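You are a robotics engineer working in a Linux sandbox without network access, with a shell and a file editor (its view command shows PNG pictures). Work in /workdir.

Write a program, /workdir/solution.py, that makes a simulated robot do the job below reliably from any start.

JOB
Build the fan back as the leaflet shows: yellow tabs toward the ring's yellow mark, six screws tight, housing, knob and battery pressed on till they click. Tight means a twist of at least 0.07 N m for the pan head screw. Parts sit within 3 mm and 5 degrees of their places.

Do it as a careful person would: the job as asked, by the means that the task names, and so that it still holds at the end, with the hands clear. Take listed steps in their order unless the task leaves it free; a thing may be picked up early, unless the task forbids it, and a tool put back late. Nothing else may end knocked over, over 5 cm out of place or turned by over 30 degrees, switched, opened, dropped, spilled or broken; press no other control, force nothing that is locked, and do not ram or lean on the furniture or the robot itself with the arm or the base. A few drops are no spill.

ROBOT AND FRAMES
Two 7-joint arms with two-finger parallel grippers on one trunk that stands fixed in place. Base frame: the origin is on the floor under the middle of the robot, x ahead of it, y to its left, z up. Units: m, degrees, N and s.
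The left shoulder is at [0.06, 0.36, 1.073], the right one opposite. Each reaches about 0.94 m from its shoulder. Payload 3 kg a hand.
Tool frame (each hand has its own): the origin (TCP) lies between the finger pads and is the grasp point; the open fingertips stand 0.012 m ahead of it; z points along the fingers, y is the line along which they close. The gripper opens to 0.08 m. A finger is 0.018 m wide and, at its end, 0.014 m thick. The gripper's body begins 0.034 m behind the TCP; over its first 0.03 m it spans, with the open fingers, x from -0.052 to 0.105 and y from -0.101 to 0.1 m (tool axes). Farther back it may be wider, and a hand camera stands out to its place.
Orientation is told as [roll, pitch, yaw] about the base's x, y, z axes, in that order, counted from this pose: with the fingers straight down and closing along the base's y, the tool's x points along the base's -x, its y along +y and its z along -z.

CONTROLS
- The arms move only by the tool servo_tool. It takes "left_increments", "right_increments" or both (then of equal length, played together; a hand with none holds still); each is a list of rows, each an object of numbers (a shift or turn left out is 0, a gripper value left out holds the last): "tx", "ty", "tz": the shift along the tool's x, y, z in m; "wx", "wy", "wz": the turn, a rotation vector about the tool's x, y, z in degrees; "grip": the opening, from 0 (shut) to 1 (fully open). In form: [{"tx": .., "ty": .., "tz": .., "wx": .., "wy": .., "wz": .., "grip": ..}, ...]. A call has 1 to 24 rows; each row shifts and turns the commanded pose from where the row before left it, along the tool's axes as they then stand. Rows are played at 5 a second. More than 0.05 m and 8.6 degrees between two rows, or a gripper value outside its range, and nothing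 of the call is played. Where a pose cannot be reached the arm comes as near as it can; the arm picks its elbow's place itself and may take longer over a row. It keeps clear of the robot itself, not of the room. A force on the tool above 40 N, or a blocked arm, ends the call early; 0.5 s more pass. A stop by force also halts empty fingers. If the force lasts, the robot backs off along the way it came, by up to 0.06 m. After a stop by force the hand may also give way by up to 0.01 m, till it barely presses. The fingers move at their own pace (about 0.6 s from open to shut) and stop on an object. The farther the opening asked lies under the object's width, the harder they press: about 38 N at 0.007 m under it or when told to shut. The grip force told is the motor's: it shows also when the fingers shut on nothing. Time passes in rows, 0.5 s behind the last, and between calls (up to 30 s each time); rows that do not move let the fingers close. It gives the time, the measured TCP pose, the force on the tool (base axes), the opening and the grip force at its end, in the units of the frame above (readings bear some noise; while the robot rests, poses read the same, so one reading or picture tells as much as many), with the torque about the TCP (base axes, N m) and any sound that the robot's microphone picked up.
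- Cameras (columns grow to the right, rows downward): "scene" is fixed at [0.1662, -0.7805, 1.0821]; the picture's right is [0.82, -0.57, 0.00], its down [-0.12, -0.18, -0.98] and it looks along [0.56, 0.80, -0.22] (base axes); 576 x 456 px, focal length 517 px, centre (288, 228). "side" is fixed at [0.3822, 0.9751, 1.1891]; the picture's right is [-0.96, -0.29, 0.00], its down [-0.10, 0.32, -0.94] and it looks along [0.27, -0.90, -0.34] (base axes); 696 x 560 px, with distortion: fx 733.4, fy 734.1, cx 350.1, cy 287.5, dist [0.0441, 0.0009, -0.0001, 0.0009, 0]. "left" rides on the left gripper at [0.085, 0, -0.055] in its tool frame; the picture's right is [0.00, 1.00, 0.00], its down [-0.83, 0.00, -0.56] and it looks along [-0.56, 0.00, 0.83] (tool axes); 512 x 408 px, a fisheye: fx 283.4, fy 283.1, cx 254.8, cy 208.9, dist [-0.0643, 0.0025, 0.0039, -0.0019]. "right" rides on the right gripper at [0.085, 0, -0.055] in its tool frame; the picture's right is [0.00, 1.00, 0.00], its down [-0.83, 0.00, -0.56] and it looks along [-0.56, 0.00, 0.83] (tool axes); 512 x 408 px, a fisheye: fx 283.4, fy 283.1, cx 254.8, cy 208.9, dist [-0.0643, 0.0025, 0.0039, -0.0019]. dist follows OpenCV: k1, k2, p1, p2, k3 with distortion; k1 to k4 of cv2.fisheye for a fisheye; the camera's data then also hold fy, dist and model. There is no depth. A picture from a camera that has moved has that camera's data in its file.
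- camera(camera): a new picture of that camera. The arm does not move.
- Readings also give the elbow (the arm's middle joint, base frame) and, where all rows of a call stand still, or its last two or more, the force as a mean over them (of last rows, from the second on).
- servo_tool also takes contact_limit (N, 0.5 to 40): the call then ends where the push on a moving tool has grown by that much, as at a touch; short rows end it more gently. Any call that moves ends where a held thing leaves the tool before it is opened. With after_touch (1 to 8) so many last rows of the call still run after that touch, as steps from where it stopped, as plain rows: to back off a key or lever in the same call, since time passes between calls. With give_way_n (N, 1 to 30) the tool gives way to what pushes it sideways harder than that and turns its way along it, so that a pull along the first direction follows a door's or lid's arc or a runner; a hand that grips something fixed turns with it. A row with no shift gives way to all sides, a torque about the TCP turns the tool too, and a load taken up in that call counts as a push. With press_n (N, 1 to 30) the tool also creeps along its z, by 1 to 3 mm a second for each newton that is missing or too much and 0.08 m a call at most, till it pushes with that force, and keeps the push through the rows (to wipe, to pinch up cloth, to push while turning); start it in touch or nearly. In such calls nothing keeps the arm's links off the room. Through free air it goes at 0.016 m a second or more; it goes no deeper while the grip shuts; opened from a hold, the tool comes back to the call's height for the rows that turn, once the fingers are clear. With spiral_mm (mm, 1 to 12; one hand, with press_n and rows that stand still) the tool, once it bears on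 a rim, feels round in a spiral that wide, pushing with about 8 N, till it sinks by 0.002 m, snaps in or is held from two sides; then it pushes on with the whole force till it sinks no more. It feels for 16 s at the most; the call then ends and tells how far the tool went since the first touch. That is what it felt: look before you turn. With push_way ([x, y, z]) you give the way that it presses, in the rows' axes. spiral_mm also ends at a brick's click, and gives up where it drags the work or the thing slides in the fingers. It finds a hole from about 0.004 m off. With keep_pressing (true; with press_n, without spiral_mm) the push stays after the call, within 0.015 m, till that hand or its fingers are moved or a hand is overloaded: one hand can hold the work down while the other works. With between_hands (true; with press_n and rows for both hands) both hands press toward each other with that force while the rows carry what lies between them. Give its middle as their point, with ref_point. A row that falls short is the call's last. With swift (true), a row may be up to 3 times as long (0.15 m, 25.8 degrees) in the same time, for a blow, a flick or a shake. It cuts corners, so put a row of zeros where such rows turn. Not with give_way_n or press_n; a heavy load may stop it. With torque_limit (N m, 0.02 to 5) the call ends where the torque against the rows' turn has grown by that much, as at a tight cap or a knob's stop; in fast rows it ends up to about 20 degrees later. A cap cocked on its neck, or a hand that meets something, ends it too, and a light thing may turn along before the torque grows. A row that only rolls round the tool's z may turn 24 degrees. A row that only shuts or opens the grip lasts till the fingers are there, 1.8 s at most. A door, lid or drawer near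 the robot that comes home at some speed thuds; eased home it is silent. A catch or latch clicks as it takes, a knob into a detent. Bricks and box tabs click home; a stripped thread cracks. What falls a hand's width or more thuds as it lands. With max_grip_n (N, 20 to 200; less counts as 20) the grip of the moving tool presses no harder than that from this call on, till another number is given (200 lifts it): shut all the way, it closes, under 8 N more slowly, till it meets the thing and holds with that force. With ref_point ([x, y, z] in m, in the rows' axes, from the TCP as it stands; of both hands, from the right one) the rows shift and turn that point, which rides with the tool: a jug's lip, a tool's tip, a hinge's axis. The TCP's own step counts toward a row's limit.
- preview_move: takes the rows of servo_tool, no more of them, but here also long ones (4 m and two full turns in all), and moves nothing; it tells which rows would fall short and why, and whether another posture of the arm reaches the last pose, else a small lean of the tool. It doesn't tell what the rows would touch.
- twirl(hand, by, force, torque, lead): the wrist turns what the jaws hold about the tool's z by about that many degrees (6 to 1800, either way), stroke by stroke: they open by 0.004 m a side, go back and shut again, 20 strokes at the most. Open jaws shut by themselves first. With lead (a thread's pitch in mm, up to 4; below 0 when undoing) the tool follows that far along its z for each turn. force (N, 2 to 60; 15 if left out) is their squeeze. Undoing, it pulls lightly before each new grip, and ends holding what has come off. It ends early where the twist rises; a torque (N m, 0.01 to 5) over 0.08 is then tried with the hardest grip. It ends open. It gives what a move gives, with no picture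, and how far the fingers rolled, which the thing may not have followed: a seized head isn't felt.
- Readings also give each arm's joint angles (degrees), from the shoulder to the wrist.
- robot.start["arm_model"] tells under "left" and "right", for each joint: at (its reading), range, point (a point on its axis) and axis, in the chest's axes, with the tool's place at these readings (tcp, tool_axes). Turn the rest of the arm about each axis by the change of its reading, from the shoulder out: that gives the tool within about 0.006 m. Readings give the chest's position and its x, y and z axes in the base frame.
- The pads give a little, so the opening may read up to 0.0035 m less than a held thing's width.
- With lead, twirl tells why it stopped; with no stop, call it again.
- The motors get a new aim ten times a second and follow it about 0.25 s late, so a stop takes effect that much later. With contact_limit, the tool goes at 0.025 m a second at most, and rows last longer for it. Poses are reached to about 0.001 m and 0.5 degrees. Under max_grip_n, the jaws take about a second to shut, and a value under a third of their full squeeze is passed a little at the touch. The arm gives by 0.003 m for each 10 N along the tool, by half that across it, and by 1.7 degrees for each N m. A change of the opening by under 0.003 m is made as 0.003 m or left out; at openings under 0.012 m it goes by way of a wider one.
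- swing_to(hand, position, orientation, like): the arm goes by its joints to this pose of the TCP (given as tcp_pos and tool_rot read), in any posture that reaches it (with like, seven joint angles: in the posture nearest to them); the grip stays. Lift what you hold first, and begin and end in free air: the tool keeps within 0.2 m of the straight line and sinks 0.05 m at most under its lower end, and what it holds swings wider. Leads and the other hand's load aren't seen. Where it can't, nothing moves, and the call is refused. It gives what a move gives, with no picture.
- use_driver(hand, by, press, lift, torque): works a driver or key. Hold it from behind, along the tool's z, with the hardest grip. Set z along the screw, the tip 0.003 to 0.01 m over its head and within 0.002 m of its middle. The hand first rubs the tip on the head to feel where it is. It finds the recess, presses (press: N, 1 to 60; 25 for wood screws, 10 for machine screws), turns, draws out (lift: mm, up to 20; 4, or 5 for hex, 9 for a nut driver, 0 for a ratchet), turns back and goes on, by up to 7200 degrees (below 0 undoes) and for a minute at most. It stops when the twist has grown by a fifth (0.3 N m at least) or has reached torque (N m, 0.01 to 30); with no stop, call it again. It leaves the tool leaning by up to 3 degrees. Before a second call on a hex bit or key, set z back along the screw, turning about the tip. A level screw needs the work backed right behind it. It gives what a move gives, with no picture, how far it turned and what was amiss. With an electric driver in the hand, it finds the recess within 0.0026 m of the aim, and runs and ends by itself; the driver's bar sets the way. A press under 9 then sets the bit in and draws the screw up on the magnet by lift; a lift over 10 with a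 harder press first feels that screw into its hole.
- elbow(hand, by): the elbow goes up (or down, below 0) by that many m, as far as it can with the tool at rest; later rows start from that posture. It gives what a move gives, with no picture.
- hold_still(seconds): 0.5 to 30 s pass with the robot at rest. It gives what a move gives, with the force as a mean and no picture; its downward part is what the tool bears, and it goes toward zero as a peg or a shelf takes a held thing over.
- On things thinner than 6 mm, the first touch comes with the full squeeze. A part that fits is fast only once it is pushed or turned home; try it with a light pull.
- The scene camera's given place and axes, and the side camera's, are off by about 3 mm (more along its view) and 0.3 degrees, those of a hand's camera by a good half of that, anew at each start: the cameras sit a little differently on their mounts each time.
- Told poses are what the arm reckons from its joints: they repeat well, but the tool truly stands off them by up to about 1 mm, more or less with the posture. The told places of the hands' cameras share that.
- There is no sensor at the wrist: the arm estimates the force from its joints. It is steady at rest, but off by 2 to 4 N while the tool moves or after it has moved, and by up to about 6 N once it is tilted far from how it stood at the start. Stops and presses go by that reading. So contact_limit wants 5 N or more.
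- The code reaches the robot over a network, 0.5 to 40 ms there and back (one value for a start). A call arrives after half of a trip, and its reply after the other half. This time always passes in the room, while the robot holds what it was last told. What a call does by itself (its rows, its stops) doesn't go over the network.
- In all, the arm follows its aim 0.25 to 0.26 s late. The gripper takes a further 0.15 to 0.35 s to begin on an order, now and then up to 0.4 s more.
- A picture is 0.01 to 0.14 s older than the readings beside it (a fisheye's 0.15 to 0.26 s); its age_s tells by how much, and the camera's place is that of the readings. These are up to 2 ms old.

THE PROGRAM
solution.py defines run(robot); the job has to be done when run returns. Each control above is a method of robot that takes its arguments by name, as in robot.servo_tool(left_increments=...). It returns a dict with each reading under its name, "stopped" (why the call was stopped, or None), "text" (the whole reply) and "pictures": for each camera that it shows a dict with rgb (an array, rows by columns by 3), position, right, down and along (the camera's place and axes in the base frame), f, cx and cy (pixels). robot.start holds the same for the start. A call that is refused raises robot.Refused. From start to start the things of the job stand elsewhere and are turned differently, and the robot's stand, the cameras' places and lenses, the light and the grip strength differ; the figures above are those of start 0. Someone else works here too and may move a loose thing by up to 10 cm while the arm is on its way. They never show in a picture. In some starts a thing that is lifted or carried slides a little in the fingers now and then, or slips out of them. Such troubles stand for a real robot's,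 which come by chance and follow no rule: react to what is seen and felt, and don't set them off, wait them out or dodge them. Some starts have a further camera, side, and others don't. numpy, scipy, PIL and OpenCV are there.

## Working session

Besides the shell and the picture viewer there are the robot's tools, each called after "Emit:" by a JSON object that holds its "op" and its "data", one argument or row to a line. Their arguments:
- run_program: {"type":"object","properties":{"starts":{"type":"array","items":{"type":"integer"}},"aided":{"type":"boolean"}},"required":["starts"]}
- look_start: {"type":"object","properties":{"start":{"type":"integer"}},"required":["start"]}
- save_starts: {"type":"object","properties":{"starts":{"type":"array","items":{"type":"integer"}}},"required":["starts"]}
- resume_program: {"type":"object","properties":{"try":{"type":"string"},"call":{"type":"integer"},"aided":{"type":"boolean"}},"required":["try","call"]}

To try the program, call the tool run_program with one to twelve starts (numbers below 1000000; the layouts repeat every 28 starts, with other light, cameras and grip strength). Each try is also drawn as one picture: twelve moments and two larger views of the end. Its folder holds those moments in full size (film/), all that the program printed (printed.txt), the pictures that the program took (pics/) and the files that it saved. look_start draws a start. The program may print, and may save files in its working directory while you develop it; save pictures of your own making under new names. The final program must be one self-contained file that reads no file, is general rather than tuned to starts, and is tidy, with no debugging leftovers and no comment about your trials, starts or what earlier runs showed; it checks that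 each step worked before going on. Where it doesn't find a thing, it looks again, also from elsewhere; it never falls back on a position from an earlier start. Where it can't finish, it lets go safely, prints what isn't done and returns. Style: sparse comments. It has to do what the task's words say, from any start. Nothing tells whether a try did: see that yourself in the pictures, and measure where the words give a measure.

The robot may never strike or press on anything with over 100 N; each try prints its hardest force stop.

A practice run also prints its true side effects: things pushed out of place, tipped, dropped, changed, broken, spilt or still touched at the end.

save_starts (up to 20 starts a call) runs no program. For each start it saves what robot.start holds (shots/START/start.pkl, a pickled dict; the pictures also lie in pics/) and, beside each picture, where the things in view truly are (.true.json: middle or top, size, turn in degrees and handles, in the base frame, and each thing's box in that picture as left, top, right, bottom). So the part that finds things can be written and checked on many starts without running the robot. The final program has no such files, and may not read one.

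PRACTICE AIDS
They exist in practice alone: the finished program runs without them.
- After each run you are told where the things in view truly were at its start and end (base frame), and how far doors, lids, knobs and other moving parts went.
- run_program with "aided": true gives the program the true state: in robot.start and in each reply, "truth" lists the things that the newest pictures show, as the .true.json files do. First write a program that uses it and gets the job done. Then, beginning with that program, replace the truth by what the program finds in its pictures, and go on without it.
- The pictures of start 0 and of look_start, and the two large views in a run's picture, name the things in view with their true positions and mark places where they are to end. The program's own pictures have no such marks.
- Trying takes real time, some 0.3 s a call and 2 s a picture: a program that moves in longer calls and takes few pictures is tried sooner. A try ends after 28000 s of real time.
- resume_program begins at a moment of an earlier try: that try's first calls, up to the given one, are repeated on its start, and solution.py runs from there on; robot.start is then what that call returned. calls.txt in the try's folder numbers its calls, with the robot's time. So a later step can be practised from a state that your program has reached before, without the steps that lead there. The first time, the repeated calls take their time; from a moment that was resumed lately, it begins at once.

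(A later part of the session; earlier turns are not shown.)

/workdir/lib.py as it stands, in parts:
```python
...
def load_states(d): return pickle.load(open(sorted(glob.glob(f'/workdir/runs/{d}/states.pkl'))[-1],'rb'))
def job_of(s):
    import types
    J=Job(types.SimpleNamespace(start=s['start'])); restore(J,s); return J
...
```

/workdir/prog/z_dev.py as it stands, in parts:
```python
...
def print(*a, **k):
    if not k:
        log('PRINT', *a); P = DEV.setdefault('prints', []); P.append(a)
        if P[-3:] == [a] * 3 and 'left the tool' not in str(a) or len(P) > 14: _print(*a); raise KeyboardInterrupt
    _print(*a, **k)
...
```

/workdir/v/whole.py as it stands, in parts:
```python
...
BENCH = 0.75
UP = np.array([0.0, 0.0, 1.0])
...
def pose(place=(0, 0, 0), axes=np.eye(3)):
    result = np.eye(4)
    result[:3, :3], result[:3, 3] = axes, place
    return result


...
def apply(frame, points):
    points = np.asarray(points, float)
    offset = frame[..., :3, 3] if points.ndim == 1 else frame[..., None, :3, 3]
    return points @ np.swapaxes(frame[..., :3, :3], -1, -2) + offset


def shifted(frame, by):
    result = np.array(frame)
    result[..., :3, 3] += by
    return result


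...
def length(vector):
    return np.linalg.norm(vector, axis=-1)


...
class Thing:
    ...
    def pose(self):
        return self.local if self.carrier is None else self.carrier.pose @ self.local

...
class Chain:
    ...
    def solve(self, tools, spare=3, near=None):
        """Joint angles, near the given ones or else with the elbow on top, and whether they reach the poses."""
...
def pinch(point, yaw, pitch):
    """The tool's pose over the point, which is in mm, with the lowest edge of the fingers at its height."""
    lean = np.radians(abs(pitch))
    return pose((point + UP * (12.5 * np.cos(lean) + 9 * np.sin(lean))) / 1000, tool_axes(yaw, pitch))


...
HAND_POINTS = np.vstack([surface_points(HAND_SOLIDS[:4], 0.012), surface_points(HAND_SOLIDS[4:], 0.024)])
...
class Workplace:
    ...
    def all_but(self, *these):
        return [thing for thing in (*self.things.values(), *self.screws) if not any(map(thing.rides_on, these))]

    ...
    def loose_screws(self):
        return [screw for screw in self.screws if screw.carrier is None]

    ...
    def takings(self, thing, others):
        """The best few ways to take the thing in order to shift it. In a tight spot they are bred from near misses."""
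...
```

Emit:
{"op": "run_program", "data": {
  "starts": [338,339,341,342,343,346,348,349,352,353,355,357],
  "aided": true
}}

```text
start 338: the program ran to its end; ended at 1315 s after 979 calls; force stops 0; side effects: none; picture: runs/055_start338/film.png
truly, at the start (base frame, m): domed wire guard middle [0.604, 0.462, 0.787], turned -51.0 degrees; short carry handle middle [0.706, -0.098, 0.773], turned -94.0 degrees; pan head screw middle [0.637, -0.151, 0.753], turned -16.0 degrees; pan head screw middle [0.403, -0.112, 0.754], turned 26.0 degrees; pan head screw middle [0.456, -0.176, 0.754], turned -32.0 degrees; pan head screw middle [0.657, -0.34, 0.754], turned 94.0 degrees; pan head screw middle [0.624, -0.212, 0.753], turned -116.0 degrees; control housing middle [0.593, -0.279, 0.766], turned -171.0 degrees; ribbed speed knob middle [0.487, -0.099, 0.758], turned -105.0 degrees; small battery middle [0.456, -0.263, 0.772], turned -66.0 degrees; electric cross screwdriver middle [0.729, -0.233, 0.909], turned -90.0 degrees; cross screwdriver middle [0.73, -0.316, 0.851], turned -90.0 degrees; rim ring middle [0.605, 0.1, 0.778], turned -90.0 degrees; way bar (green end pushed in: it drives in; red: o middle [0.724, -0.233, 0.858], slid to 0.005 (shut -0.005, open 0.005); electric cross screwdriver shaft middle [0.73, -0.233, 0.805], turned to -0.0 degrees (shut 0.0, open 360.0)
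truly, at the end (base frame, m): domed wire guard middle [0.606, 0.101, 0.822], turned -90.0 degrees; short carry handle middle [0.607, 0.182, 0.878], turned -90.0 degrees; pan head screw middle [0.514, 0.192, 0.788], turned 160.0 degrees; pan head screw middle [0.652, 0.171, 0.853], turned -58.0 degrees; pan head screw middle [0.698, 0.192, 0.788], turned 104.0 degrees; pan head screw middle [0.514, 0.009, 0.788], turned 56.0 degrees; pan head screw middle [0.56, 0.171, 0.853], turned -100.0 degrees; pan head screw middle [0.698, 0.009, 0.788], turned -28.0 degrees; control housing middle [0.606, 0.088, 0.86], turned -90.0 degrees; ribbed speed knob middle [0.606, 0.125, 0.876], turned -76.0 degrees; small battery middle [0.606, 0.067, 0.889], turned -90.0 degrees
truly, parts that move: way bar (green end pushed in: it drives in; red: o slides from -5 (shut) to 5 (open) mm: 5 at the start, 5 to 5 on the way, 5 at the end; electric cross screwdriver shaft turns from 0 (shut) to 360 (open) degrees: -0 at the start, -15026.4 to -0 on the way, -15026.4 at the end

start 339: the program ran to its end; ended at 1580 s after 1191 calls; force stops 0; side effects: none; picture: runs/055_start339/film.png
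truly, at the start (base frame, m): domed wire guard middle [0.728, 0.336, 0.787], turned 124.0 degrees; short carry handle middle [0.914, -0.194, 0.773], turned -102.0 degrees; pan head screw middle [0.568, -0.013, 0.754], turned -5.0 degrees; pan head screw middle [0.618, -0.322, 0.754], turned -131.0 degrees; pan head screw middle [0.62, -0.4, 0.754], turned -151.0 degrees; pan head screw middle [0.77, -0.46, 0.753], turned 110.0 degrees; pan head screw middle [0.709, -0.332, 0.754], turned 62.0 degrees; pan head screw middle [0.557, -0.242, 0.754], turned 12.0 degrees; control housing middle [0.775, -0.345, 0.766], turned -80.0 degrees; ribbed speed knob middle [0.628, -0.181, 0.758], turned -46.0 degrees; small battery middle [0.633, -0.25, 0.772], turned -87.0 degrees; rim ring middle [0.755, 0.0, 0.778], turned -90.0 degrees
truly, at the end (base frame, m): domed wire guard middle [0.756, -0.001, 0.822], turned -90.0 degrees; short carry handle middle [0.757, 0.08, 0.878], turned -90.0 degrees; pan head screw middle [0.802, 0.069, 0.853], turned -172.0 degrees; pan head screw middle [0.664, -0.092, 0.788], turned -131.0 degrees; pan head screw middle [0.848, -0.092, 0.788], turned 38.0 degrees; pan head screw middle [0.665, 0.092, 0.788], turned -49.0 degrees; pan head screw middle [0.849, 0.092, 0.788], turned 34.0 degrees; pan head screw middle [0.71, 0.069, 0.853], turned -73.0 degrees; control housing middle [0.756, -0.014, 0.86], turned -91.0 degrees; ribbed speed knob middle [0.756, 0.023, 0.876], turned -31.0 degrees; small battery middle [0.756, -0.035, 0.889], turned -90.0 degrees
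truly, parts that move: way bar (green end pushed in: it drives in; red: o slides from -5 (shut) to 5 (open) mm: 5 at the start, 5 to 5 on the way, 5 at the end; electric cross screwdriver shaft turns from 0 (shut) to 360 (open) degrees: -0 at the start, -15258.2 to -0 on the way, -15258.2 at the end

start 341: the program ran to its end; ended at 1923 s after 1397 calls; force stops 0; side effects: none; picture: runs/055_start341/film.png
truly, at the start (base frame, m): domed wire guard middle [0.585, 0.438, 0.787], turned -5.0 degrees; short carry handle middle [0.777, -0.109, 0.773], turned 94.0 degrees; pan head screw middle [0.648, -0.078, 0.754], turned 155.0 degrees; pan head screw middle [0.476, -0.127, 0.754], turned 88.0 degrees; pan head screw middle [0.803, -0.031, 0.754], turned 179.0 degrees; pan head screw middle [0.484, -0.225, 0.753], turned -101.0 degrees; pan head screw middle [0.637, -0.116, 0.754], turned 42.0 degrees; pan head screw middle [0.404, -0.137, 0.754], turned -2.0 degrees; control housing middle [0.622, -0.256, 0.766], turned -53.0 degrees; ribbed speed knob middle [0.48, -0.08, 0.758], turned -40.0 degrees; small battery middle [0.467, -0.322, 0.772], turned 112.0 degrees; electric cross screwdriver middle [0.729, -0.233, 0.909], turned -90.0 degrees; cross screwdriver middle [0.73, -0.316, 0.851], turned -90.0 degrees; way bar (green end pushed in: it drives in; red: o middle [0.724, -0.233, 0.858], slid to 0.005 (shut -0.005, open 0.005); electric cross screwdriver shaft middle [0.73, -0.233, 0.805], turned to -0.0 degrees (shut 0.0, open 360.0); rim ring middle [0.605, 0.1, 0.778], turned -90.0 degrees
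truly, at the end (base frame, m): domed wire guard middle [0.607, 0.099, 0.822], turned -90.0 degrees; short carry handle middle [0.609, 0.181, 0.878], turned -90.0 degrees; pan head screw middle [0.653, 0.169, 0.853], turned 143.0 degrees; pan head screw middle [0.699, 0.008, 0.788], turned -9.0 degrees; pan head screw middle [0.561, 0.169, 0.853], turned -121.0 degrees; pan head screw middle [0.515, 0.192, 0.788], turned 144.0 degrees; pan head screw middle [0.699, 0.191, 0.788], turned 136.0 degrees; pan head screw middle [0.515, 0.008, 0.788], turned -147.0 degrees; control housing middle [0.607, 0.086, 0.86], turned -90.0 degrees; ribbed speed knob middle [0.608, 0.123, 0.876], turned -13.0 degrees; small battery middle [0.607, 0.065, 0.889], turned -91.0 degrees
truly, parts that move: way bar (green end pushed in: it drives in; red: o slides from -5 (shut) to 5 (open) mm: 5 at the start, 5 to 5 on the way, 5 at the end; electric cross screwdriver shaft turns from 0 (shut) to 360 (open) degrees: -0 at the start, -15300.7 to -0 on the way, -15300.7 at the end
stand_screw_ahead: the screw is not where it should be
tighten: there is no screw in the hole
mount: stopped (right hand): the held thing left the tool; the commanded pose is now the measured one

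start 342: the program ran to its end; ended at 1534 s after 1114 calls; force stops 1, the hardest at 40 N; side effects: none; picture: runs/055_start342/film.png
truly, at the start (base frame, m): domed wire guard middle [0.712, 0.454, 0.787], turned 65.0 degrees; short carry handle middle [0.788, -0.102, 0.773], turned -100.0 degrees; pan head screw middle [0.708, -0.372, 0.754], turned 128.0 degrees; pan head screw middle [0.577, -0.132, 0.754], turned -41.0 degrees; pan head screw middle [0.586, -0.247, 0.754], turned -123.0 degrees; pan head screw middle [0.757, -0.158, 0.754], turned 57.0 degrees; pan head screw middle [0.526, -0.021, 0.754], turned -65.0 degrees; control housing middle [0.73, -0.268, 0.766], turned -90.0 degrees; ribbed speed knob middle [0.783, -0.248, 0.758], turned 83.0 degrees; small battery middle [0.589, -0.333, 0.772], turned -110.0 degrees; rim ring middle [0.705, 0.1, 0.778], turned -90.0 degrees; electric cross screwdriver middle [0.829, -0.233, 0.909], turned -90.0 degrees; cross screwdriver middle [0.83, -0.316, 0.851], turned -90.0 degrees; way bar (green end pushed in: it drives in; red: o middle [0.824, -0.233, 0.858], slid to 0.005 (shut -0.005, open 0.005)
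truly, at the end (base frame, m): domed wire guard middle [0.706, 0.1, 0.822], turned -90.0 degrees; short carry handle middle [0.707, 0.181, 0.878], turned -90.0 degrees; pan head screw middle [0.66, 0.17, 0.853], turned 52.0 degrees; pan head screw middle [0.614, 0.192, 0.788], turned -39.0 degrees; pan head screw middle [0.798, 0.192, 0.788], turned 124.0 degrees; pan head screw middle [0.614, 0.008, 0.788], turned 60.0 degrees; pan head screw middle [0.752, 0.17, 0.853], turned 120.0 degrees; pan head screw middle [0.797, 0.008, 0.788], turned 111.0 degrees; control housing middle [0.705, 0.087, 0.86], turned -91.0 degrees; ribbed speed knob middle [0.706, 0.124, 0.876], turned -153.0 degrees; small battery middle [0.705, 0.066, 0.889], turned -91.0 degrees
truly, parts that move: way bar (green end pushed in: it drives in; red: o slides from -5 (shut) to 5 (open) mm: 5 at the start, 5 to 5 on the way, 5 at the end; electric cross screwdriver shaft turns from 0 (shut) to 360 (open) degrees: -0 at the start, -15274.4 to -0 on the way, -15274.3 at the end
stand_screw_ahead: the grasp on the screw failed

start 343: the program ran to its end; ended at 1965 s after 1400 calls; force stops 0; side effects: none; picture: runs/055_start343/film.png
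truly, at the start (base frame, m): domed wire guard middle [0.781, 0.436, 0.787], turned 113.0 degrees; short carry handle middle [0.905, -0.11, 0.773], turned -105.0 degrees; pan head screw middle [0.606, -0.133, 0.754], turned -161.0 degrees; pan head screw middle [0.657, -0.244, 0.754], turned 77.0 degrees; pan head screw middle [0.651, -0.192, 0.754], turned -147.0 degrees; pan head screw middle [0.697, -0.13, 0.754], turned -110.0 degrees; pan head screw middle [0.614, 0.032, 0.753], turned -158.0 degrees; pan head screw middle [0.828, -0.314, 0.754], turned -95.0 degrees; control housing middle [0.737, -0.242, 0.766], turned 178.0 degrees; ribbed speed knob middle [0.642, -0.092, 0.758], turned 35.0 degrees; small battery middle [0.734, -0.343, 0.772], turned -119.0 degrees; electric cross screwdriver middle [0.929, -0.233, 0.909], turned -90.0 degrees; cross screwdriver middle [0.93, -0.316, 0.851], turned -90.0 degrees; way bar (green end pushed in: it drives in; red: o middle [0.924, -0.233, 0.858], slid to 0.005 (shut -0.005, open 0.005); rim ring middle [0.805, 0.1, 0.778], turned -90.0 degrees; electric cross screwdriver shaft middle [0.93, -0.233, 0.805], turned to -0.0 degrees (shut 0.0, open 360.0)
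truly, at the end (base frame, m): domed wire guard middle [0.807, 0.099, 0.822], turned -90.0 degrees; short carry handle middle [0.807, 0.18, 0.878], turned -90.0 degrees; pan head screw middle [0.761, 0.169, 0.853], turned 49.0 degrees; pan head screw middle [0.715, 0.191, 0.788], turned 35.0 degrees; pan head screw middle [0.899, 0.007, 0.788], turned -10.0 degrees; pan head screw middle [0.899, 0.191, 0.788], turned 11.0 degrees; pan head screw middle [0.715, 0.007, 0.788], turned -124.0 degrees; pan head screw middle [0.853, 0.169, 0.853], turned 126.0 degrees; control housing middle [0.807, 0.086, 0.86], turned -90.0 degrees; ribbed speed knob middle [0.807, 0.123, 0.876], turned -90.0 degrees; small battery middle [0.807, 0.065, 0.889], turned -90.0 degrees
truly, parts that move: way bar (green end pushed in: it drives in; red: o slides from -5 (shut) to 5 (open) mm: 5 at the start, 5 to 5 on the way, 5 at the end; electric cross screwdriver shaft turns from 0 (shut) to 360 (open) degrees: -0 at the start, -15287.9 to -0 on the way, -15287.9 at the end
stand_screw_ahead: the grasp on the screw failed

start 346: the program ran to its end; ended at 1665 s after 1204 calls; force stops 1, the hardest at 40 N; side effects: none; picture: runs/055_start346/film.png
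truly, at the start (base frame, m): domed wire guard middle [0.838, 0.415, 0.787], turned -93.0 degrees; short carry handle middle [0.868, -0.133, 0.773], turned 149.0 degrees; pan head screw middle [0.629, -0.147, 0.754], turned -7.0 degrees; pan head screw middle [0.644, -0.097, 0.754], turned 90.0 degrees; pan head screw middle [0.645, -0.216, 0.753], turned -158.0 degrees; pan head screw middle [0.835, -0.232, 0.754], turned -154.0 degrees; pan head screw middle [0.692, -0.21, 0.754], turned -131.0 degrees; pan head screw middle [0.713, -0.271, 0.754], turned -170.0 degrees; control housing middle [0.796, -0.36, 0.766], turned 167.0 degrees; ribbed speed knob middle [0.756, -0.267, 0.758], turned -104.0 degrees; small battery middle [0.696, -0.144, 0.772], turned -94.0 degrees; rim ring middle [0.805, 0.1, 0.778], turned -90.0 degrees
truly, at the end (base frame, m): domed wire guard middle [0.804, 0.099, 0.822], turned -90.0 degrees; short carry handle middle [0.804, 0.18, 0.878], turned -90.0 degrees; pan head screw middle [0.711, 0.191, 0.788], turned -51.0 degrees; pan head screw middle [0.895, 0.007, 0.788], turned -61.0 degrees; pan head screw middle [0.85, 0.169, 0.853], turned -143.0 degrees; pan head screw middle [0.758, 0.169, 0.853], turned 97.0 degrees; pan head screw middle [0.711, 0.007, 0.788], turned 148.0 degrees; control housing middle [0.804, 0.086, 0.86], turned -90.0 degrees; ribbed speed knob middle [0.804, 0.123, 0.876], turned 117.0 degrees; small battery middle [0.804, 0.065, 0.889], turned -91.0 degrees
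truly, parts that move: way bar (green end pushed in: it drives in; red: o slides from -5 (shut) to 5 (open) mm: 5 at the start, 5 to 5 on the way, 5 at the end; electric cross screwdriver shaft turns from 0 (shut) to 360 (open) degrees: -0 at the start, -15283.9 to -0 on the way, -15283.9 at the end

start 348: the program ran to its end; ended at 2583 s after 1709 calls; force stops 0; side effects: none; picture: runs/055_start348/film.png
truly, at the start (base frame, m): domed wire guard middle [0.794, 0.41, 0.787], turned 3.0 degrees; short carry handle middle [0.633, -0.417, 0.773], turned 139.0 degrees; pan head screw middle [0.565, -0.161, 0.754], turned 175.0 degrees; pan head screw middle [0.781, -0.294, 0.754], turned -55.0 degrees; pan head screw middle [0.896, -0.177, 0.754], turned 57.0 degrees; pan head screw middle [0.615, -0.155, 0.754], turned -38.0 degrees; pan head screw middle [0.742, -0.315, 0.754], turned 123.0 degrees; control housing middle [0.775, -0.435, 0.766], turned 98.0 degrees; ribbed speed knob middle [0.66, -0.159, 0.758], turned 125.0 degrees; small battery middle [0.617, -0.27, 0.772], turned -115.0 degrees; rim ring middle [0.755, 0.05, 0.778], turned -90.0 degrees
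truly, at the end (base frame, m): domed wire guard middle [0.758, 0.049, 0.822], turned -90.0 degrees; short carry handle middle [0.759, 0.131, 0.878], turned -90.0 degrees; pan head screw middle [0.711, 0.119, 0.853], turned 93.0 degrees; pan head screw middle [0.849, 0.141, 0.788], turned -62.0 degrees; pan head screw middle [0.803, 0.12, 0.853], turned -142.0 degrees; pan head screw middle [0.665, 0.141, 0.788], turned -116.0 degrees; control housing middle [0.758, 0.036, 0.86], turned -89.0 degrees; ribbed speed knob middle [0.757, 0.073, 0.876], turned 20.0 degrees; small battery middle [0.758, 0.015, 0.889], turned -89.0 degrees
truly, parts that move: way bar (green end pushed in: it drives in; red: o slides from -5 (shut) to 5 (open) mm: 5 at the start, 5 to 5 on the way, 5 at the end; electric cross screwdriver shaft turns from 0 (shut) to 360 (open) degrees: -0 at the start, -15110.4 to -0 on the way, -15110.3 at the end
stand_screw_ahead: stopped in row 2 (right hand): the held thing left the tool; the commanded pose is now the measured one
stand_screw_ahead: the grasp on the screw failed
stand_screw_ahead: stopped in row 5 (right hand): the held thing left the tool; the commanded pose is now the measured one
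stand_screw_ahead: stopped (right hand): the held thing left the tool; the commanded pose is now the measured one
stand_screw_ahead: stopped (right hand): the held thing left the tool; the commanded pose is now the measured one
stand_screw_ahead: stopped in row 2 (right hand): the held thing left the tool; the commanded pose is now the measured one
mount: the guard does not go into its place

start 349: the program ran to its end; ended at 1687 s after 1194 calls; force stops 1, the hardest at 40 N; side effects: none; picture: runs/055_start349/film.png
truly, at the start (base frame, m): domed wire guard middle [0.799, 0.456, 0.787], turned -74.0 degrees; short carry handle middle [0.892, -0.088, 0.773], turned 78.0 degrees; pan head screw middle [0.807, -0.127, 0.754], turned -54.0 degrees; pan head screw middle [0.605, -0.087, 0.754], turned 9.0 degrees; pan head screw middle [0.584, -0.173, 0.754], turned -95.0 degrees; pan head screw middle [0.643, -0.113, 0.754], turned -123.0 degrees; pan head screw middle [0.586, -0.254, 0.754], turned 122.0 degrees; pan head screw middle [0.795, -0.092, 0.754], turned 8.0 degrees; control housing middle [0.771, -0.273, 0.766], turned -95.0 degrees; ribbed speed knob middle [0.671, -0.208, 0.758], turned -102.0 degrees; small battery middle [0.647, -0.405, 0.772], turned 100.0 degrees; rim ring middle [0.755, 0.1, 0.778], turned -90.0 degrees
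truly, at the end (base frame, m): domed wire guard middle [0.757, 0.1, 0.822], turned -90.0 degrees; short carry handle middle [0.757, 0.181, 0.878], turned -90.0 degrees; pan head screw middle [0.849, 0.008, 0.788], turned 100.0 degrees; pan head screw middle [0.803, 0.17, 0.853], turned -46.0 degrees; pan head screw middle [0.665, 0.192, 0.788], turned 176.0 degrees; pan head screw middle [0.665, 0.008, 0.788], turned -66.0 degrees; pan head screw middle [0.711, 0.17, 0.853], turned 132.0 degrees; control housing middle [0.757, 0.087, 0.86], turned -89.0 degrees; ribbed speed knob middle [0.757, 0.124, 0.876], turned -59.0 degrees; small battery middle [0.757, 0.066, 0.889], turned -89.0 degrees
truly, parts that move: way bar (green end pushed in: it drives in; red: o slides from -5 (shut) to 5 (open) mm: 5 at the start, 5 to 5 on the way, 5 at the end; electric cross screwdriver shaft turns from 0 (shut) to 360 (open) degrees: -0 at the start, -15434.7 to -0 on the way, -15434.7 at the end
stand_screw_ahead: the screw is not where it should be

start 352: the program ran to its end; ended at 1589 s after 1128 calls; force stops 0; side effects: none; picture: runs/055_start352/film.png
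truly, at the start (base frame, m): domed wire guard middle [0.742, 0.452, 0.787], turned -91.0 degrees; short carry handle middle [0.928, -0.113, 0.773], turned 83.0 degrees; pan head screw middle [0.539, -0.278, 0.754], turned 52.0 degrees; pan head screw middle [0.527, -0.181, 0.754], turned -68.0 degrees; pan head screw middle [0.52, -0.32, 0.753], turned -143.0 degrees; pan head screw middle [0.701, -0.211, 0.754], turned 36.0 degrees; pan head screw middle [0.739, -0.121, 0.754], turned 30.0 degrees; pan head screw middle [0.617, -0.242, 0.753], turned -139.0 degrees; control housing middle [0.67, -0.37, 0.766], turned -7.0 degrees; ribbed speed knob middle [0.771, -0.069, 0.758], turned -85.0 degrees; small battery middle [0.578, -0.103, 0.772], turned -137.0 degrees; rim ring middle [0.705, 0.1, 0.778], turned -90.0 degrees; electric cross screwdriver middle [0.829, -0.233, 0.909], turned -90.0 degrees; leaflet middle [1.035, 0.164, 0.883], turned -82.0 degrees; way bar (green end pushed in: it drives in; red: o middle [0.824, -0.233, 0.858], slid to 0.005 (shut -0.005, open 0.005)
truly, at the end (base frame, m): domed wire guard middle [0.703, 0.1, 0.822], turned 90.0 degrees; short carry handle middle [0.701, 0.02, 0.878], turned 90.0 degrees; pan head screw middle [0.888, -0.031, 0.753], turned 124.0 degrees; pan head screw middle [0.794, 0.008, 0.788], turned -128.0 degrees; pan head screw middle [0.611, 0.008, 0.788], turned 50.0 degrees; pan head screw middle [0.748, 0.03, 0.857], turned -56.0 degrees; control housing middle [0.67, -0.37, 0.766], turned -7.0 degrees; ribbed speed knob middle [0.771, -0.069, 0.758], turned -85.0 degrees; small battery middle [0.578, -0.103, 0.772], turned -137.0 degrees; electric cross screwdriver middle [0.828, -0.233,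 0.909], turned -90.0 degrees; way bar (green end pushed in: it drives in; red: o middle [0.824, -0.233, 0.858], slid to 0.005 (shut -0.005, open 0.005); cross screwdriver middle [0.83, -0.316, 0.851], turned -90.0 degrees; electric cross screwdriver shaft middle [0.829, -0.233, 0.805], turned to -10056.9 degrees (shut 0.0, open 360.0); rim ring middle [0.703, 0.1, 0.778], turned 90.0 degrees
truly, parts that move: way bar (green end pushed in: it drives in; red: o slides from -5 (shut) to 5 (open) mm: 5 at the start, 5 to 5 on the way, 5 at the end; electric cross screwdriver shaft turns from 0 (shut) to 360 (open) degrees: -0 at the start, -10056.9 to -0 on the way, -10056.9 at the end
stand_screw_ahead: stopped (right hand): the held thing left the tool; the commanded pose is now the measured one
seat_screw: stopped in row 4 (right hand): the held thing left the tool; the commanded pose is now the measured one
seat_screw: no grasp suits the driver
seat_screw: no grasp suits the driver
seat_screw: no grasp suits the driver

start 353: the program ran to its end; ended at 1671 s after 1232 calls; force stops 1, the hardest at 40 N; side effects: none; picture: runs/055_start353/film.png
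truly, at the start (base frame, m): domed wire guard middle [0.524, 0.419, 0.787], turned 9.0 degrees; short carry handle middle [0.63, -0.156, 0.773], turned -131.0 degrees; pan head screw middle [0.601, -0.239, 0.754], turned 30.0 degrees; pan head screw middle [0.488, -0.253, 0.754], turned -35.0 degrees; pan head screw middle [0.461, -0.345, 0.754], turned -92.0 degrees; pan head screw middle [0.74, -0.038, 0.753], turned 5.0 degrees; pan head screw middle [0.728, -0.139, 0.754], turned -19.0 degrees; pan head screw middle [0.398, -0.287, 0.753], turned -108.0 degrees; control housing middle [0.566, -0.35, 0.766], turned -106.0 degrees; ribbed speed knob middle [0.373, -0.328, 0.758], turned 162.0 degrees; small battery middle [0.439, -0.162, 0.772], turned 81.0 degrees; electric cross screwdriver middle [0.679, -0.283, 0.909], turned -90.0 degrees; cross screwdriver middle [0.68, -0.366, 0.851], turned -90.0 degrees; way bar (green end pushed in: it drives in; red: o middle [0.674, -0.283, 0.858], slid to 0.005 (shut -0.005, open 0.005); electric cross screwdriver shaft middle [0.68, -0.283, 0.805], turned to -0.0 degrees (shut 0.0, open 360.0); rim ring middle [0.555, 0.05, 0.778], turned -90.0 degrees
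truly, at the end (base frame, m): domed wire guard middle [0.556, 0.049, 0.822], turned -90.0 degrees; short carry handle middle [0.556, 0.13, 0.878], turned -90.0 degrees; pan head screw middle [0.647, 0.141, 0.788], turned 76.0 degrees; pan head screw middle [0.463, -0.042, 0.788], turned -5.0 degrees; pan head screw middle [0.464, 0.141, 0.788], turned 156.0 degrees; pan head screw middle [0.51, 0.119, 0.853], turned 66.0 degrees; pan head screw middle [0.602, 0.119, 0.853], turned -34.0 degrees; control housing middle [0.556, 0.036, 0.86], turned -90.0 degrees; ribbed speed knob middle [0.556, 0.073, 0.876], turned 69.0 degrees; small battery middle [0.556, 0.015, 0.889], turned -91.0 degrees
truly, parts that move: way bar (green end pushed in: it drives in; red: o slides from -5 (shut) to 5 (open) mm: 5 at the start, 5 to 5 on the way, 5 at the end; electric cross screwdriver shaft turns from 0 (shut) to 360 (open) degrees: -0 at the start, -15220.4 to -0 on the way, -15220.4 at the end
stand_screw_ahead: stopped in row 4 (right hand): the held thing left the tool; the commanded pose is now the measured one
stand_screw_ahead: the screw is not where it should be
stand_screw_ahead: stopped in row 1 (right hand): the force on the tool passed its limit at 40 N (the readings are from after the stop); the commanded pose is now the measured one

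start 355: the program ran to its end; ended at 2212 s after 1475 calls; force stops 1, the hardest at 40 N; side effects: none; picture: runs/055_start355/film.png
truly, at the start (base frame, m): domed wire guard middle [0.694, 0.422, 0.787], turned -127.0 degrees; short carry handle middle [0.791, -0.124, 0.773], turned -90.0 degrees; pan head screw middle [0.772, -0.072, 0.754], turned -125.0 degrees; pan head screw middle [0.585, -0.272, 0.754], turned -163.0 degrees; pan head screw middle [0.617, -0.177, 0.754], turned -84.0 degrees; pan head screw middle [0.826, -0.074, 0.754], turned 56.0 degrees; pan head screw middle [0.766, -0.177, 0.754], turned -73.0 degrees; pan head screw middle [0.869, -0.08, 0.754], turned 125.0 degrees; control housing middle [0.719, -0.263, 0.766], turned -84.0 degrees; ribbed speed knob middle [0.529, -0.226, 0.758], turned -112.0 degrees; small battery middle [0.598, -0.342, 0.772], turned -92.0 degrees; rim ring middle [0.705, 0.1, 0.778], turned -90.0 degrees; electric cross screwdriver middle [0.829, -0.233, 0.909], turned -90.0 degrees; cross screwdriver middle [0.83, -0.316, 0.851], turned -90.0 degrees; way bar (green end pushed in: it drives in; red: o middle [0.824, -0.233, 0.858], slid to 0.005 (shut -0.005, open 0.005); electric cross screwdriver shaft middle [0.83, -0.233, 0.805], turned to -0.0 degrees (shut 0.0, open 360.0)
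truly, at the end (base frame, m): domed wire guard middle [0.706, 0.1, 0.822], turned -90.0 degrees; short carry handle middle [0.707, 0.181, 0.878], turned -90.0 degrees; pan head screw middle [0.614, 0.192, 0.788], turned 161.0 degrees; pan head screw middle [0.798, 0.191, 0.788], turned 74.0 degrees; pan head screw middle [0.614, 0.008, 0.788], turned 40.0 degrees; pan head screw middle [0.66, 0.17, 0.853], turned 167.0 degrees; pan head screw middle [0.752, 0.17, 0.853], turned 10.0 degrees; pan head screw middle [0.798, 0.008, 0.788], turned -24.0 degrees; control housing middle [0.706, 0.087, 0.86], turned -90.0 degrees; ribbed speed knob middle [0.706, 0.124, 0.876], turned 33.0 degrees; small battery middle [0.706, 0.066, 0.889], turned -90.0 degrees
truly, parts that move: way bar (green end pushed in: it drives in; red: o slides from -5 (shut) to 5 (open) mm: 5 at the start, 5 to 5 on the way, 5 at the end; electric cross screwdriver shaft turns from 0 (shut) to 360 (open) degrees: -0 at the start, -15151.2 to -0 on the way, -15151.2 at the end
stand_screw_ahead: stopped in row 1 (right hand): the force on the tool passed its limit at 40 N (the readings are from after the stop); the commanded pose is now the measured one
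stand_screw_ahead: the grasp on the screw failed

start 357: the program ran to its end; ended at 1931 s after 1286 calls; force stops 0; side effects: none; picture: runs/055_start357/film.png
truly, at the start (base frame, m): domed wire guard middle [0.644, 0.405, 0.787], turned 2.0 degrees; short carry handle middle [0.685, -0.124, 0.773], turned -84.0 degrees; pan head screw middle [0.485, -0.121, 0.754], turned -177.0 degrees; pan head screw middle [0.436, -0.244, 0.754], turned 49.0 degrees; pan head screw middle [0.662, -0.172, 0.754], turned -20.0 degrees; pan head screw middle [0.507, -0.16, 0.754], turned -160.0 degrees; pan head screw middle [0.455, -0.063, 0.759], turned -144.0 degrees; pan head screw middle [0.769, -0.142, 0.754], turned -138.0 degrees; control housing middle [0.626, -0.308, 0.766], turned -104.0 degrees; ribbed speed knob middle [0.506, -0.203, 0.758], turned -30.0 degrees; small battery middle [0.502, -0.327, 0.772], turned 70.0 degrees; cross screwdriver middle [0.73, -0.316, 0.851], turned -90.0 degrees; electric cross screwdriver middle [0.729, -0.233, 0.909], turned -90.0 degrees; way bar (green end pushed in: it drives in; red: o middle [0.724, -0.233, 0.858], slid to 0.005 (shut -0.005, open 0.005); rim ring middle [0.605, 0.1, 0.778], turned -90.0 degrees; electric cross screwdriver shaft middle [0.73, -0.233, 0.805], turned to -0.0 degrees (shut 0.0, open 360.0)
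truly, at the end (base frame, m): domed wire guard middle [0.607, 0.099, 0.822], turned -90.0 degrees; short carry handle middle [0.608, 0.18, 0.878], turned -90.0 degrees; pan head screw middle [0.514, 0.008, 0.788], turned -123.0 degrees; pan head screw middle [0.698, 0.008, 0.788], turned -168.0 degrees; pan head screw middle [0.514, 0.192, 0.788], turned -5.0 degrees; pan head screw middle [0.561, 0.17, 0.853], turned 17.0 degrees; pan head screw middle [0.698, 0.191, 0.788], turned 15.0 degrees; pan head screw middle [0.653, 0.169, 0.853], turned -123.0 degrees; control housing middle [0.607, 0.086, 0.86], turned -91.0 degrees; ribbed speed knob middle [0.607, 0.123, 0.876], turned 18.0 degrees; small battery middle [0.606, 0.065, 0.889], turned -92.0 degrees
truly, parts that move: way bar (green end pushed in: it drives in; red: o slides from -5 (shut) to 5 (open) mm: 5 at the start, 5 to 5 on the way, 5 at the end; electric cross screwdriver shaft turns from 0 (shut) to 360 (open) degrees: -0 at the start, -15090.5 to -0 on the way, -15090.5 at the end
stand_screw_ahead: the grasp on the screw failed
stand_screw_ahead: the grasp on the screw failed
```

```bash
cd /workdir && cp -r prog keep/prog_055; ./lg 055_start352 900 | cut -c1-150 | tail -32; ctx(){ ./lg $1 | grep -B$3 -A$4 -- "$2" | cut -c1-140; echo ======; }; echo; ctx 055_start341 "PRINT tighten" 14 16; ctx 055_start353 "PRINT.*force" 8 0;  ctx 055_start355 "PRINT.*force" 8 0
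```

```text
979 plan handle [719 -261.1 750] right 0 direct [0 0 0]
988 see handle v87 .73 [-1.2 .6 0] 5.6 err [-1.9 1.5 0] yaw .4 
996 gripped w 11.8 z .3 err [-.4 1.4 -.3] yaw .1 tilt 1
999 held handle v88 .66 moved 0 [.7 .3 1.1] .3 err [-2.1 1.2 -1.3] yaw .1 tilt 1
1003 see guard v89 .63 [-.5 .5 0] 0 err [-1 1 0] yaw .3 
1008 brought [.3 0 12.3] F [2 1 0] w 11.8 err [-.8 .8 -.3] yaw .6 [0 0 -1]
1009 sunk [-.2 -.1 -.1] F [3 0 0] w 11.8 err [-1.3 1 .1] yaw .4 
1016 see handle v90 .71 [.3 -.7 0] .1 err [-1.9 1.7 0] yaw .2 
1016 handle off [.0007 -.0003] .1
1016 STEP present ([(-.07 -.046 .0723) (-.07 .046 .0723)],)
1016 reach 89.7 [.9 .6] [0 0]
1016 STEP seat_screw ((-.07 -.046 .0723) None)
1016 plan standing screw [690 -165.8 762] right .9 direct [0 0 0]
1019 see block v91 .60 [1.1 -.5 0] .1 
1019 see screw v91 .99 [0 0 0] -.2 err [-1.2 1.4 0] [.84 .83 .84 .99]
1024 gripped w 7.7 z -.2 err [-1.4 .7 .2] tilt 3
1030 see guard v92 .59 [-.1 -.5 0] .5 err [-.9 1.5 0] yaw -.2 
1030 see guard v92 .82 [1 .3 0] 0 err [-1.9 1.2 0] yaw -.2 
1030 disc [.2 -.2]
1036 brought [-.1 -.2 9.8] F [0 0 0] w 7.7 err [-1 .3 -.1] [0 0 91]
1037 sunk [.2 .1 4.3] F [1 1 0] w 7.7 err [-1.3 0 .4] 
1038 felt [-1.1 .9 -2] F [1 0 0] w 7.7 err [-1 .1 .7] tilt 3 
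1039 sunk [-1 .9 -2] F [0 -1 3] w 7.7 err [-1.1 .1 .7] tilt 3 
1041 STEP seat_screw ((-.07 .046 .0723) None)
1041 PRINT seat_screw: no grasp suits the driver
1043 route via 1
1046 swung off [7 0 -8 0 0 0 0] .6
1086 STEP seat_screw ((-.07 .046 .0723) None)
1086 PRINT seat_screw: no grasp suits the driver
1128 STEP seat_screw ((-.07 .046 .0723) None)
1128 PRINT seat_screw: no grasp suits the driver
1128 END cpu 200

656 driven [.7 1.1 -2.8] F [-2 -1 11] [-.26 .32 .55] w 42 [-1.1 -1.5 .3] ax [0 0 -2543.4] 
663 likeness .33 .84
663 STEP tighten ((0.0919 -.0919 .0065),)
665 swung off [-8 0 8 0 0 0 0] .7
671 brought [-.6 .5 15.2] F [2 0 -4] w 42 [-1.1 -.9 .3] ax [0 0 -2543.4] [0 -30 15]
673 held driver v63 .80 moved 0 [-5.8 -1.5 .1] 2 [4.6 .6 0] ax [0 0 -2543.4]
673 see guard v63 .68 [-.2 .6 0] -.3 err [.2 -.5 0] yaw -.1 
673 see guard v63 .80 [.5 .1 0] 0 err [-.4 -.6 0] yaw -.1 
676 dab [-.9 3.4 -3.2] False
679 dab [.7 -1.9 -3.8] False
682 dab [-5.4 -.9 -3.5] False
685 dab [5.4 2 -3 ] False
688 dab [.4 -2.1 -3.3] False
691 dab [4.9 -3.8 -3.6] False
691 PRINT tighten: there is no screw in the hole
698 brought [-.4 -.2 67.8] F [1 0 -2] w 42 [-2.1 -.5 .2] ax [0 0 -2543.4] [0 -30 0]
700 sunk [1.3 0 -.1] F [-1 -1 -3] w 42 [-1.8 -.7 .1] ax [0 0 -2573.3] 
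742 swung off [11 0 -10 0 -1 0 0] .7
748 see screw v72 .00 [.73 .76 .66]
751 see screw v73 .00 
754 see screw v74 .00 
767 swung off [-11 0 11 0 0 0 0] .9
768 swung off [-17 0 17 0 0 0 0] .2
778 route via 1
780 swung off [7 0 -7 0 0 0 0] 1.0
800 see screw v82 .81 [4.3 -1.6 0] 10.8 err [-1.1 .4 3.5] tilt 98 [.81 .56 .82]
800 STEP tighten ((0.0919 -.0919 .0065),)
800 STEP tighten ((-.0919 .0919 .0065),)
800 plan driver [730.5 -232.3 756] right .7 direct [0 -30 0]
807 see stand v83 .75 [-.2 0 0] 0 
812 gripped w 42 z .4 [.1 -.5 -.4] ax [-.01 0 -2573.3]
======
463 sunk [.6 .3 3.2] F [1 1 0] w 7.8 err [.4 -1.1 .3] tilt 6 
465 sunk [1.3 2.3 -1.3] F [0 1 0] w 7.8 err [-.3 -1.1 .8] tilt 5 
472 see block v51 .65 [.1 .3 0] .2 
472 see screw v51 .96 [0 0 0] 119.8 err [.9 .9 0] [.85 .81 .78 .96]
472 STEP stand_screw_ahead ()
472 plan lying screw [735.6 -140.2 751.8] right 8.4 detour [0 -20 35]
478 see screw v52 .96 [-.1 -1.6 0] -6.4 err [.8 -.3 .5] tilt 79 [.96 .8 .56]
487 ! stopped in row 1 (right hand): the force on the tool passed its limit at 40 N 
487 PRINT stand_screw_ahead: stopped in row 1 (right hand): the force on the tool passed its limit at 40 N 
======
343 sunk [1.4 -.3 5.1] F [-1 2 -1] w 7.7 err [-1 -.5 -1.6] tilt 1 
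345 sunk [.2 1 -.5] F [-1 2 0] w 7.7 err [-.8 -.8 -2] tilt 1 
352 see block v32 .65 [0 .3 0] .3 
352 see screw v32 .95 [0 0 0] 139.8 err [-.8 .1 0] [.85 .79 .75 .95]
352 STEP stand_screw_ahead ()
352 plan lying screw [830.4 -66.7 751.8] right 5.3 detour [2 6 -88]
360 see screw v33 .94 [-.1 -1.1 0] -.4 err [-.3 1 -.5] tilt 80 [.94 .8 .58]
367 ! stopped in row 1 (right hand): the force on the tool passed its limit at 40 N 
367 PRINT stand_screw_ahead: stopped in row 1 (right hand): the force on the tool passed its limit at 40 N 
======
```

View /workdir/runs/055_start352/film.png

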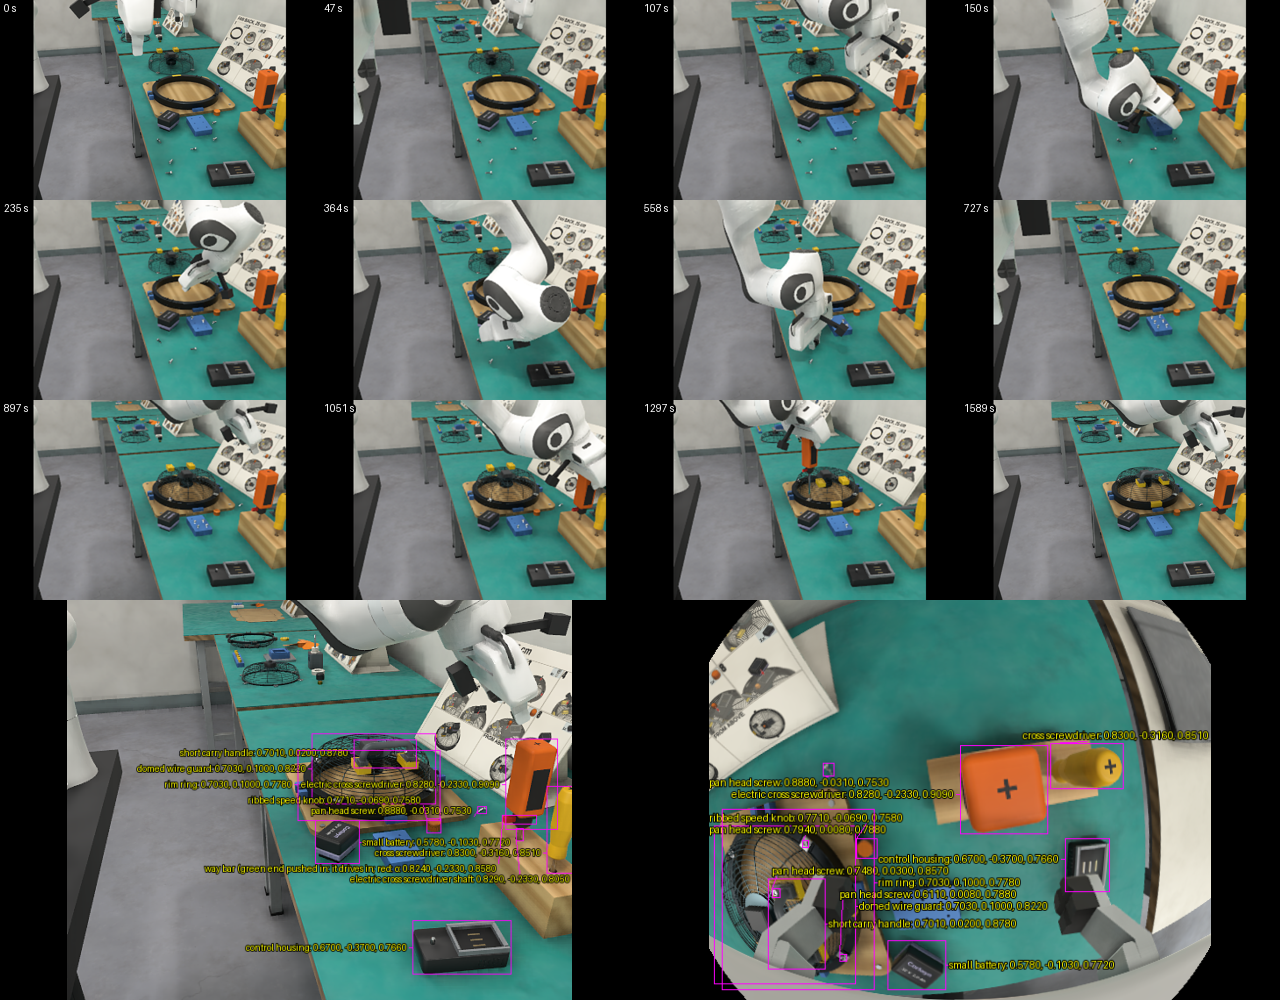

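```bash
cd /workdir && export OMP_NUM_THREADS=1 OPENBLAS_NUM_THREADS=1 && ./lg 055_start352 | grep -B7 -A6 "PRINT seat_screw: stopped" | cut -c1-150; cat > t75.py <<'E'
from lib import *
np.set_printoptions(suppress=True,linewidth=170,precision=3)
S=load_states('055_start352'); J=job_of(S['states'][-1]); s=J.loose_screws()[0]; print(s.place,s.attitude,s.pose[:3,2])
h=J.hands['right']; c=h.chain; print(c.limits.T, np.array(S['states'][-1]['start']['arm_model']['right']['range']).T)
for lim in (34,28,24):
  c.limits[3,0]=lim
  for yaw,pitch in ((0,-30),(0,-40),(0,-46),(0,-50),(0,-56),(180,46),(180,56),(0,-62)):
    r=np.arange(.75,1,.002); b=np.radians(21.7)
    T=np.array([shifted(pinch((0,0,0),yaw+21.7,pitch),(c.shoulder[0]+x*np.cos(b),c.shoulder[1]+x*np.sin(b),BENCH)) for x in r])
    j,ok=c.solve(T); ok2=c.solve(shifted(T,UP*.06))[1]
    print(lim,yaw,pitch,r[ok].max(initial=0).round(3),r[ok&ok2].max(initial=0).round(3),j[ok][-1:].round(),'gap',((apply(T[0],HAND_POINTS)[:,2].min()-BENCH)*1000).round(1))
c.limits[3,0]=34
print(length((s.place-c.shoulder)[:2]))
print([p.cost for p in J.takings(s,J.all_but(s))][:2],[p.cost for p in J.takings(s,[])][:2])
E
python3 t75.py
```

```text
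589 STEP seat_screw ((-.0919 -.0919 .0065) None)
589 plan standing screw [690.3 -106.9 762] right 2.4 direct [0 15 -90]
592 swung off [10 0 -10 0 -1 0 1] .2
601 see block v54 .55 [0 -3.2 0] 0 
601 see screw v54 1.02 [0 0 0] 0 err [-.3 5 0] [.79 .77 .88 1.02]
608 gripped w 7.1 z .4 err [.1 5.5 -.4] tilt 3
617 ! stopped in row 4 (right hand): the held thing left the tool
617 PRINT seat_screw: stopped in row 4 (right hand): the held thing left the tool
619 route via 1
621 swung off [7 0 -7 0 0 0 0] .8
661 STEP seat_screw ((-.0919 -.0919 .0065) None)
661 plan standing screw [660 -139.8 762] right 1.8 direct [0 15 135]
665 see block v63 .51 [1.1 3.3 0] .4 [.63 .68 .68]
665 see screw v63 1.02 [0 0 0] .1 err [-1.1 1.6 0] [.82 .77 .88 1.02]
[ 0.883 -0.034  0.752] lying screw [0.921 0.342 0.189]
[[-163.  -98. -163.   34. -163.  -32. -208.]
 [ 163.   98.  163.  173.  163.  178.  118.]] [[-164.  -99. -164.    6. -164.  -33. -209.]
 [ 164.   99.  164.  174.  164.  179.  119.]]
34 0 -30 0.874 0.874 [[22. 83. -0. 39.  0. 28. -0.]] gap -1.3
34 0 -40 0.886 0.886 [[22. 86. -0. 38.  0. 16. -0.]] gap -22.0
34 0 -46 0.89 0.89 [[22. 88.  0. 37. -0.  9.  0.]] gap -34.2
34 0 -50 0.888 0.888 [[22. 88.  0. 39.  0.  2. -0.]] gap -42.1
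34 0 -56 0.886 0.886 [[22. 91.  0. 37.  0. -5. -0.]] gap -53.5
34 180 46 0.89 0.89 [[  22.   88.    0.   37.   -0.    9. -180.]] gap 5.5
34 180 56 0.886 0.886 [[  22.   91.    0.   37.    0.   -5. -180.]] gap -6.6
34 0 -62 0.878 0.878 [[ 22.  93.   0.  39.  -0. -14.   0.]] gap -64.4
28 0 -30 0.878 0.878 [[22. 87.  0. 31. -0. 32.  0.]] gap -1.3
28 0 -40 0.888 0.888 [[22. 88. -0. 35.  0. 18. -0.]] gap -22.0
28 0 -46 0.892 0.892 [[22. 91.  0. 31.  0. 12. -0.]] gap -34.2
28 0 -50 0.892 0.892 [[22. 93.  0. 31.  0.  6.  0.]] gap -42.1
28 0 -56 0.888 0.888 [[22. 93.  0. 33.  0. -3. -0.]] gap -53.5
28 180 46 0.892 0.892 [[  22.   91.   -0.   31.    0.   11. -180.]] gap 5.5
28 180 56 0.888 0.888 [[  22.   93.    0.   33.    0.   -3. -180.]] gap -6.6
28 0 -62 0.88 0.88 [[ 22.  94.   0.  36.  -0. -12.   0.]] gap -64.4
24 0 -30 0.878 0.878 [[22. 88.  0. 28.  0. 33.  0.]] gap -1.3
24 0 -40 0.89 0.89 [[22. 92.  0. 27.  0. 21.  0.]] gap -22.0
24 0 -46 0.892 0.892 [[22. 92. -0. 31.  0. 12. -0.]] gap -34.2
24 0 -50 0.892 0.892 [[22. 93. -0. 30.  0.  6. -0.]] gap -42.1
24 0 -56 0.888 0.888 [[22. 93.  0. 33.  0. -3. -0.]] gap -53.5
24 180 46 0.892 0.892 [[  22.   91.   -0.   31.    0.   11. -180.]] gap 5.5
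24 180 56 0.888 0.888 [[  22.   93.    0.   33.    0.   -3. -180.]] gap -6.6
24 0 -62 0.88 0.88 [[ 22.  94.   0.  36.  -0. -12.   0.]] gap -64.4
0.8850320155895394
[inf, np.float64(inf)] [inf, np.float64(inf)]
```

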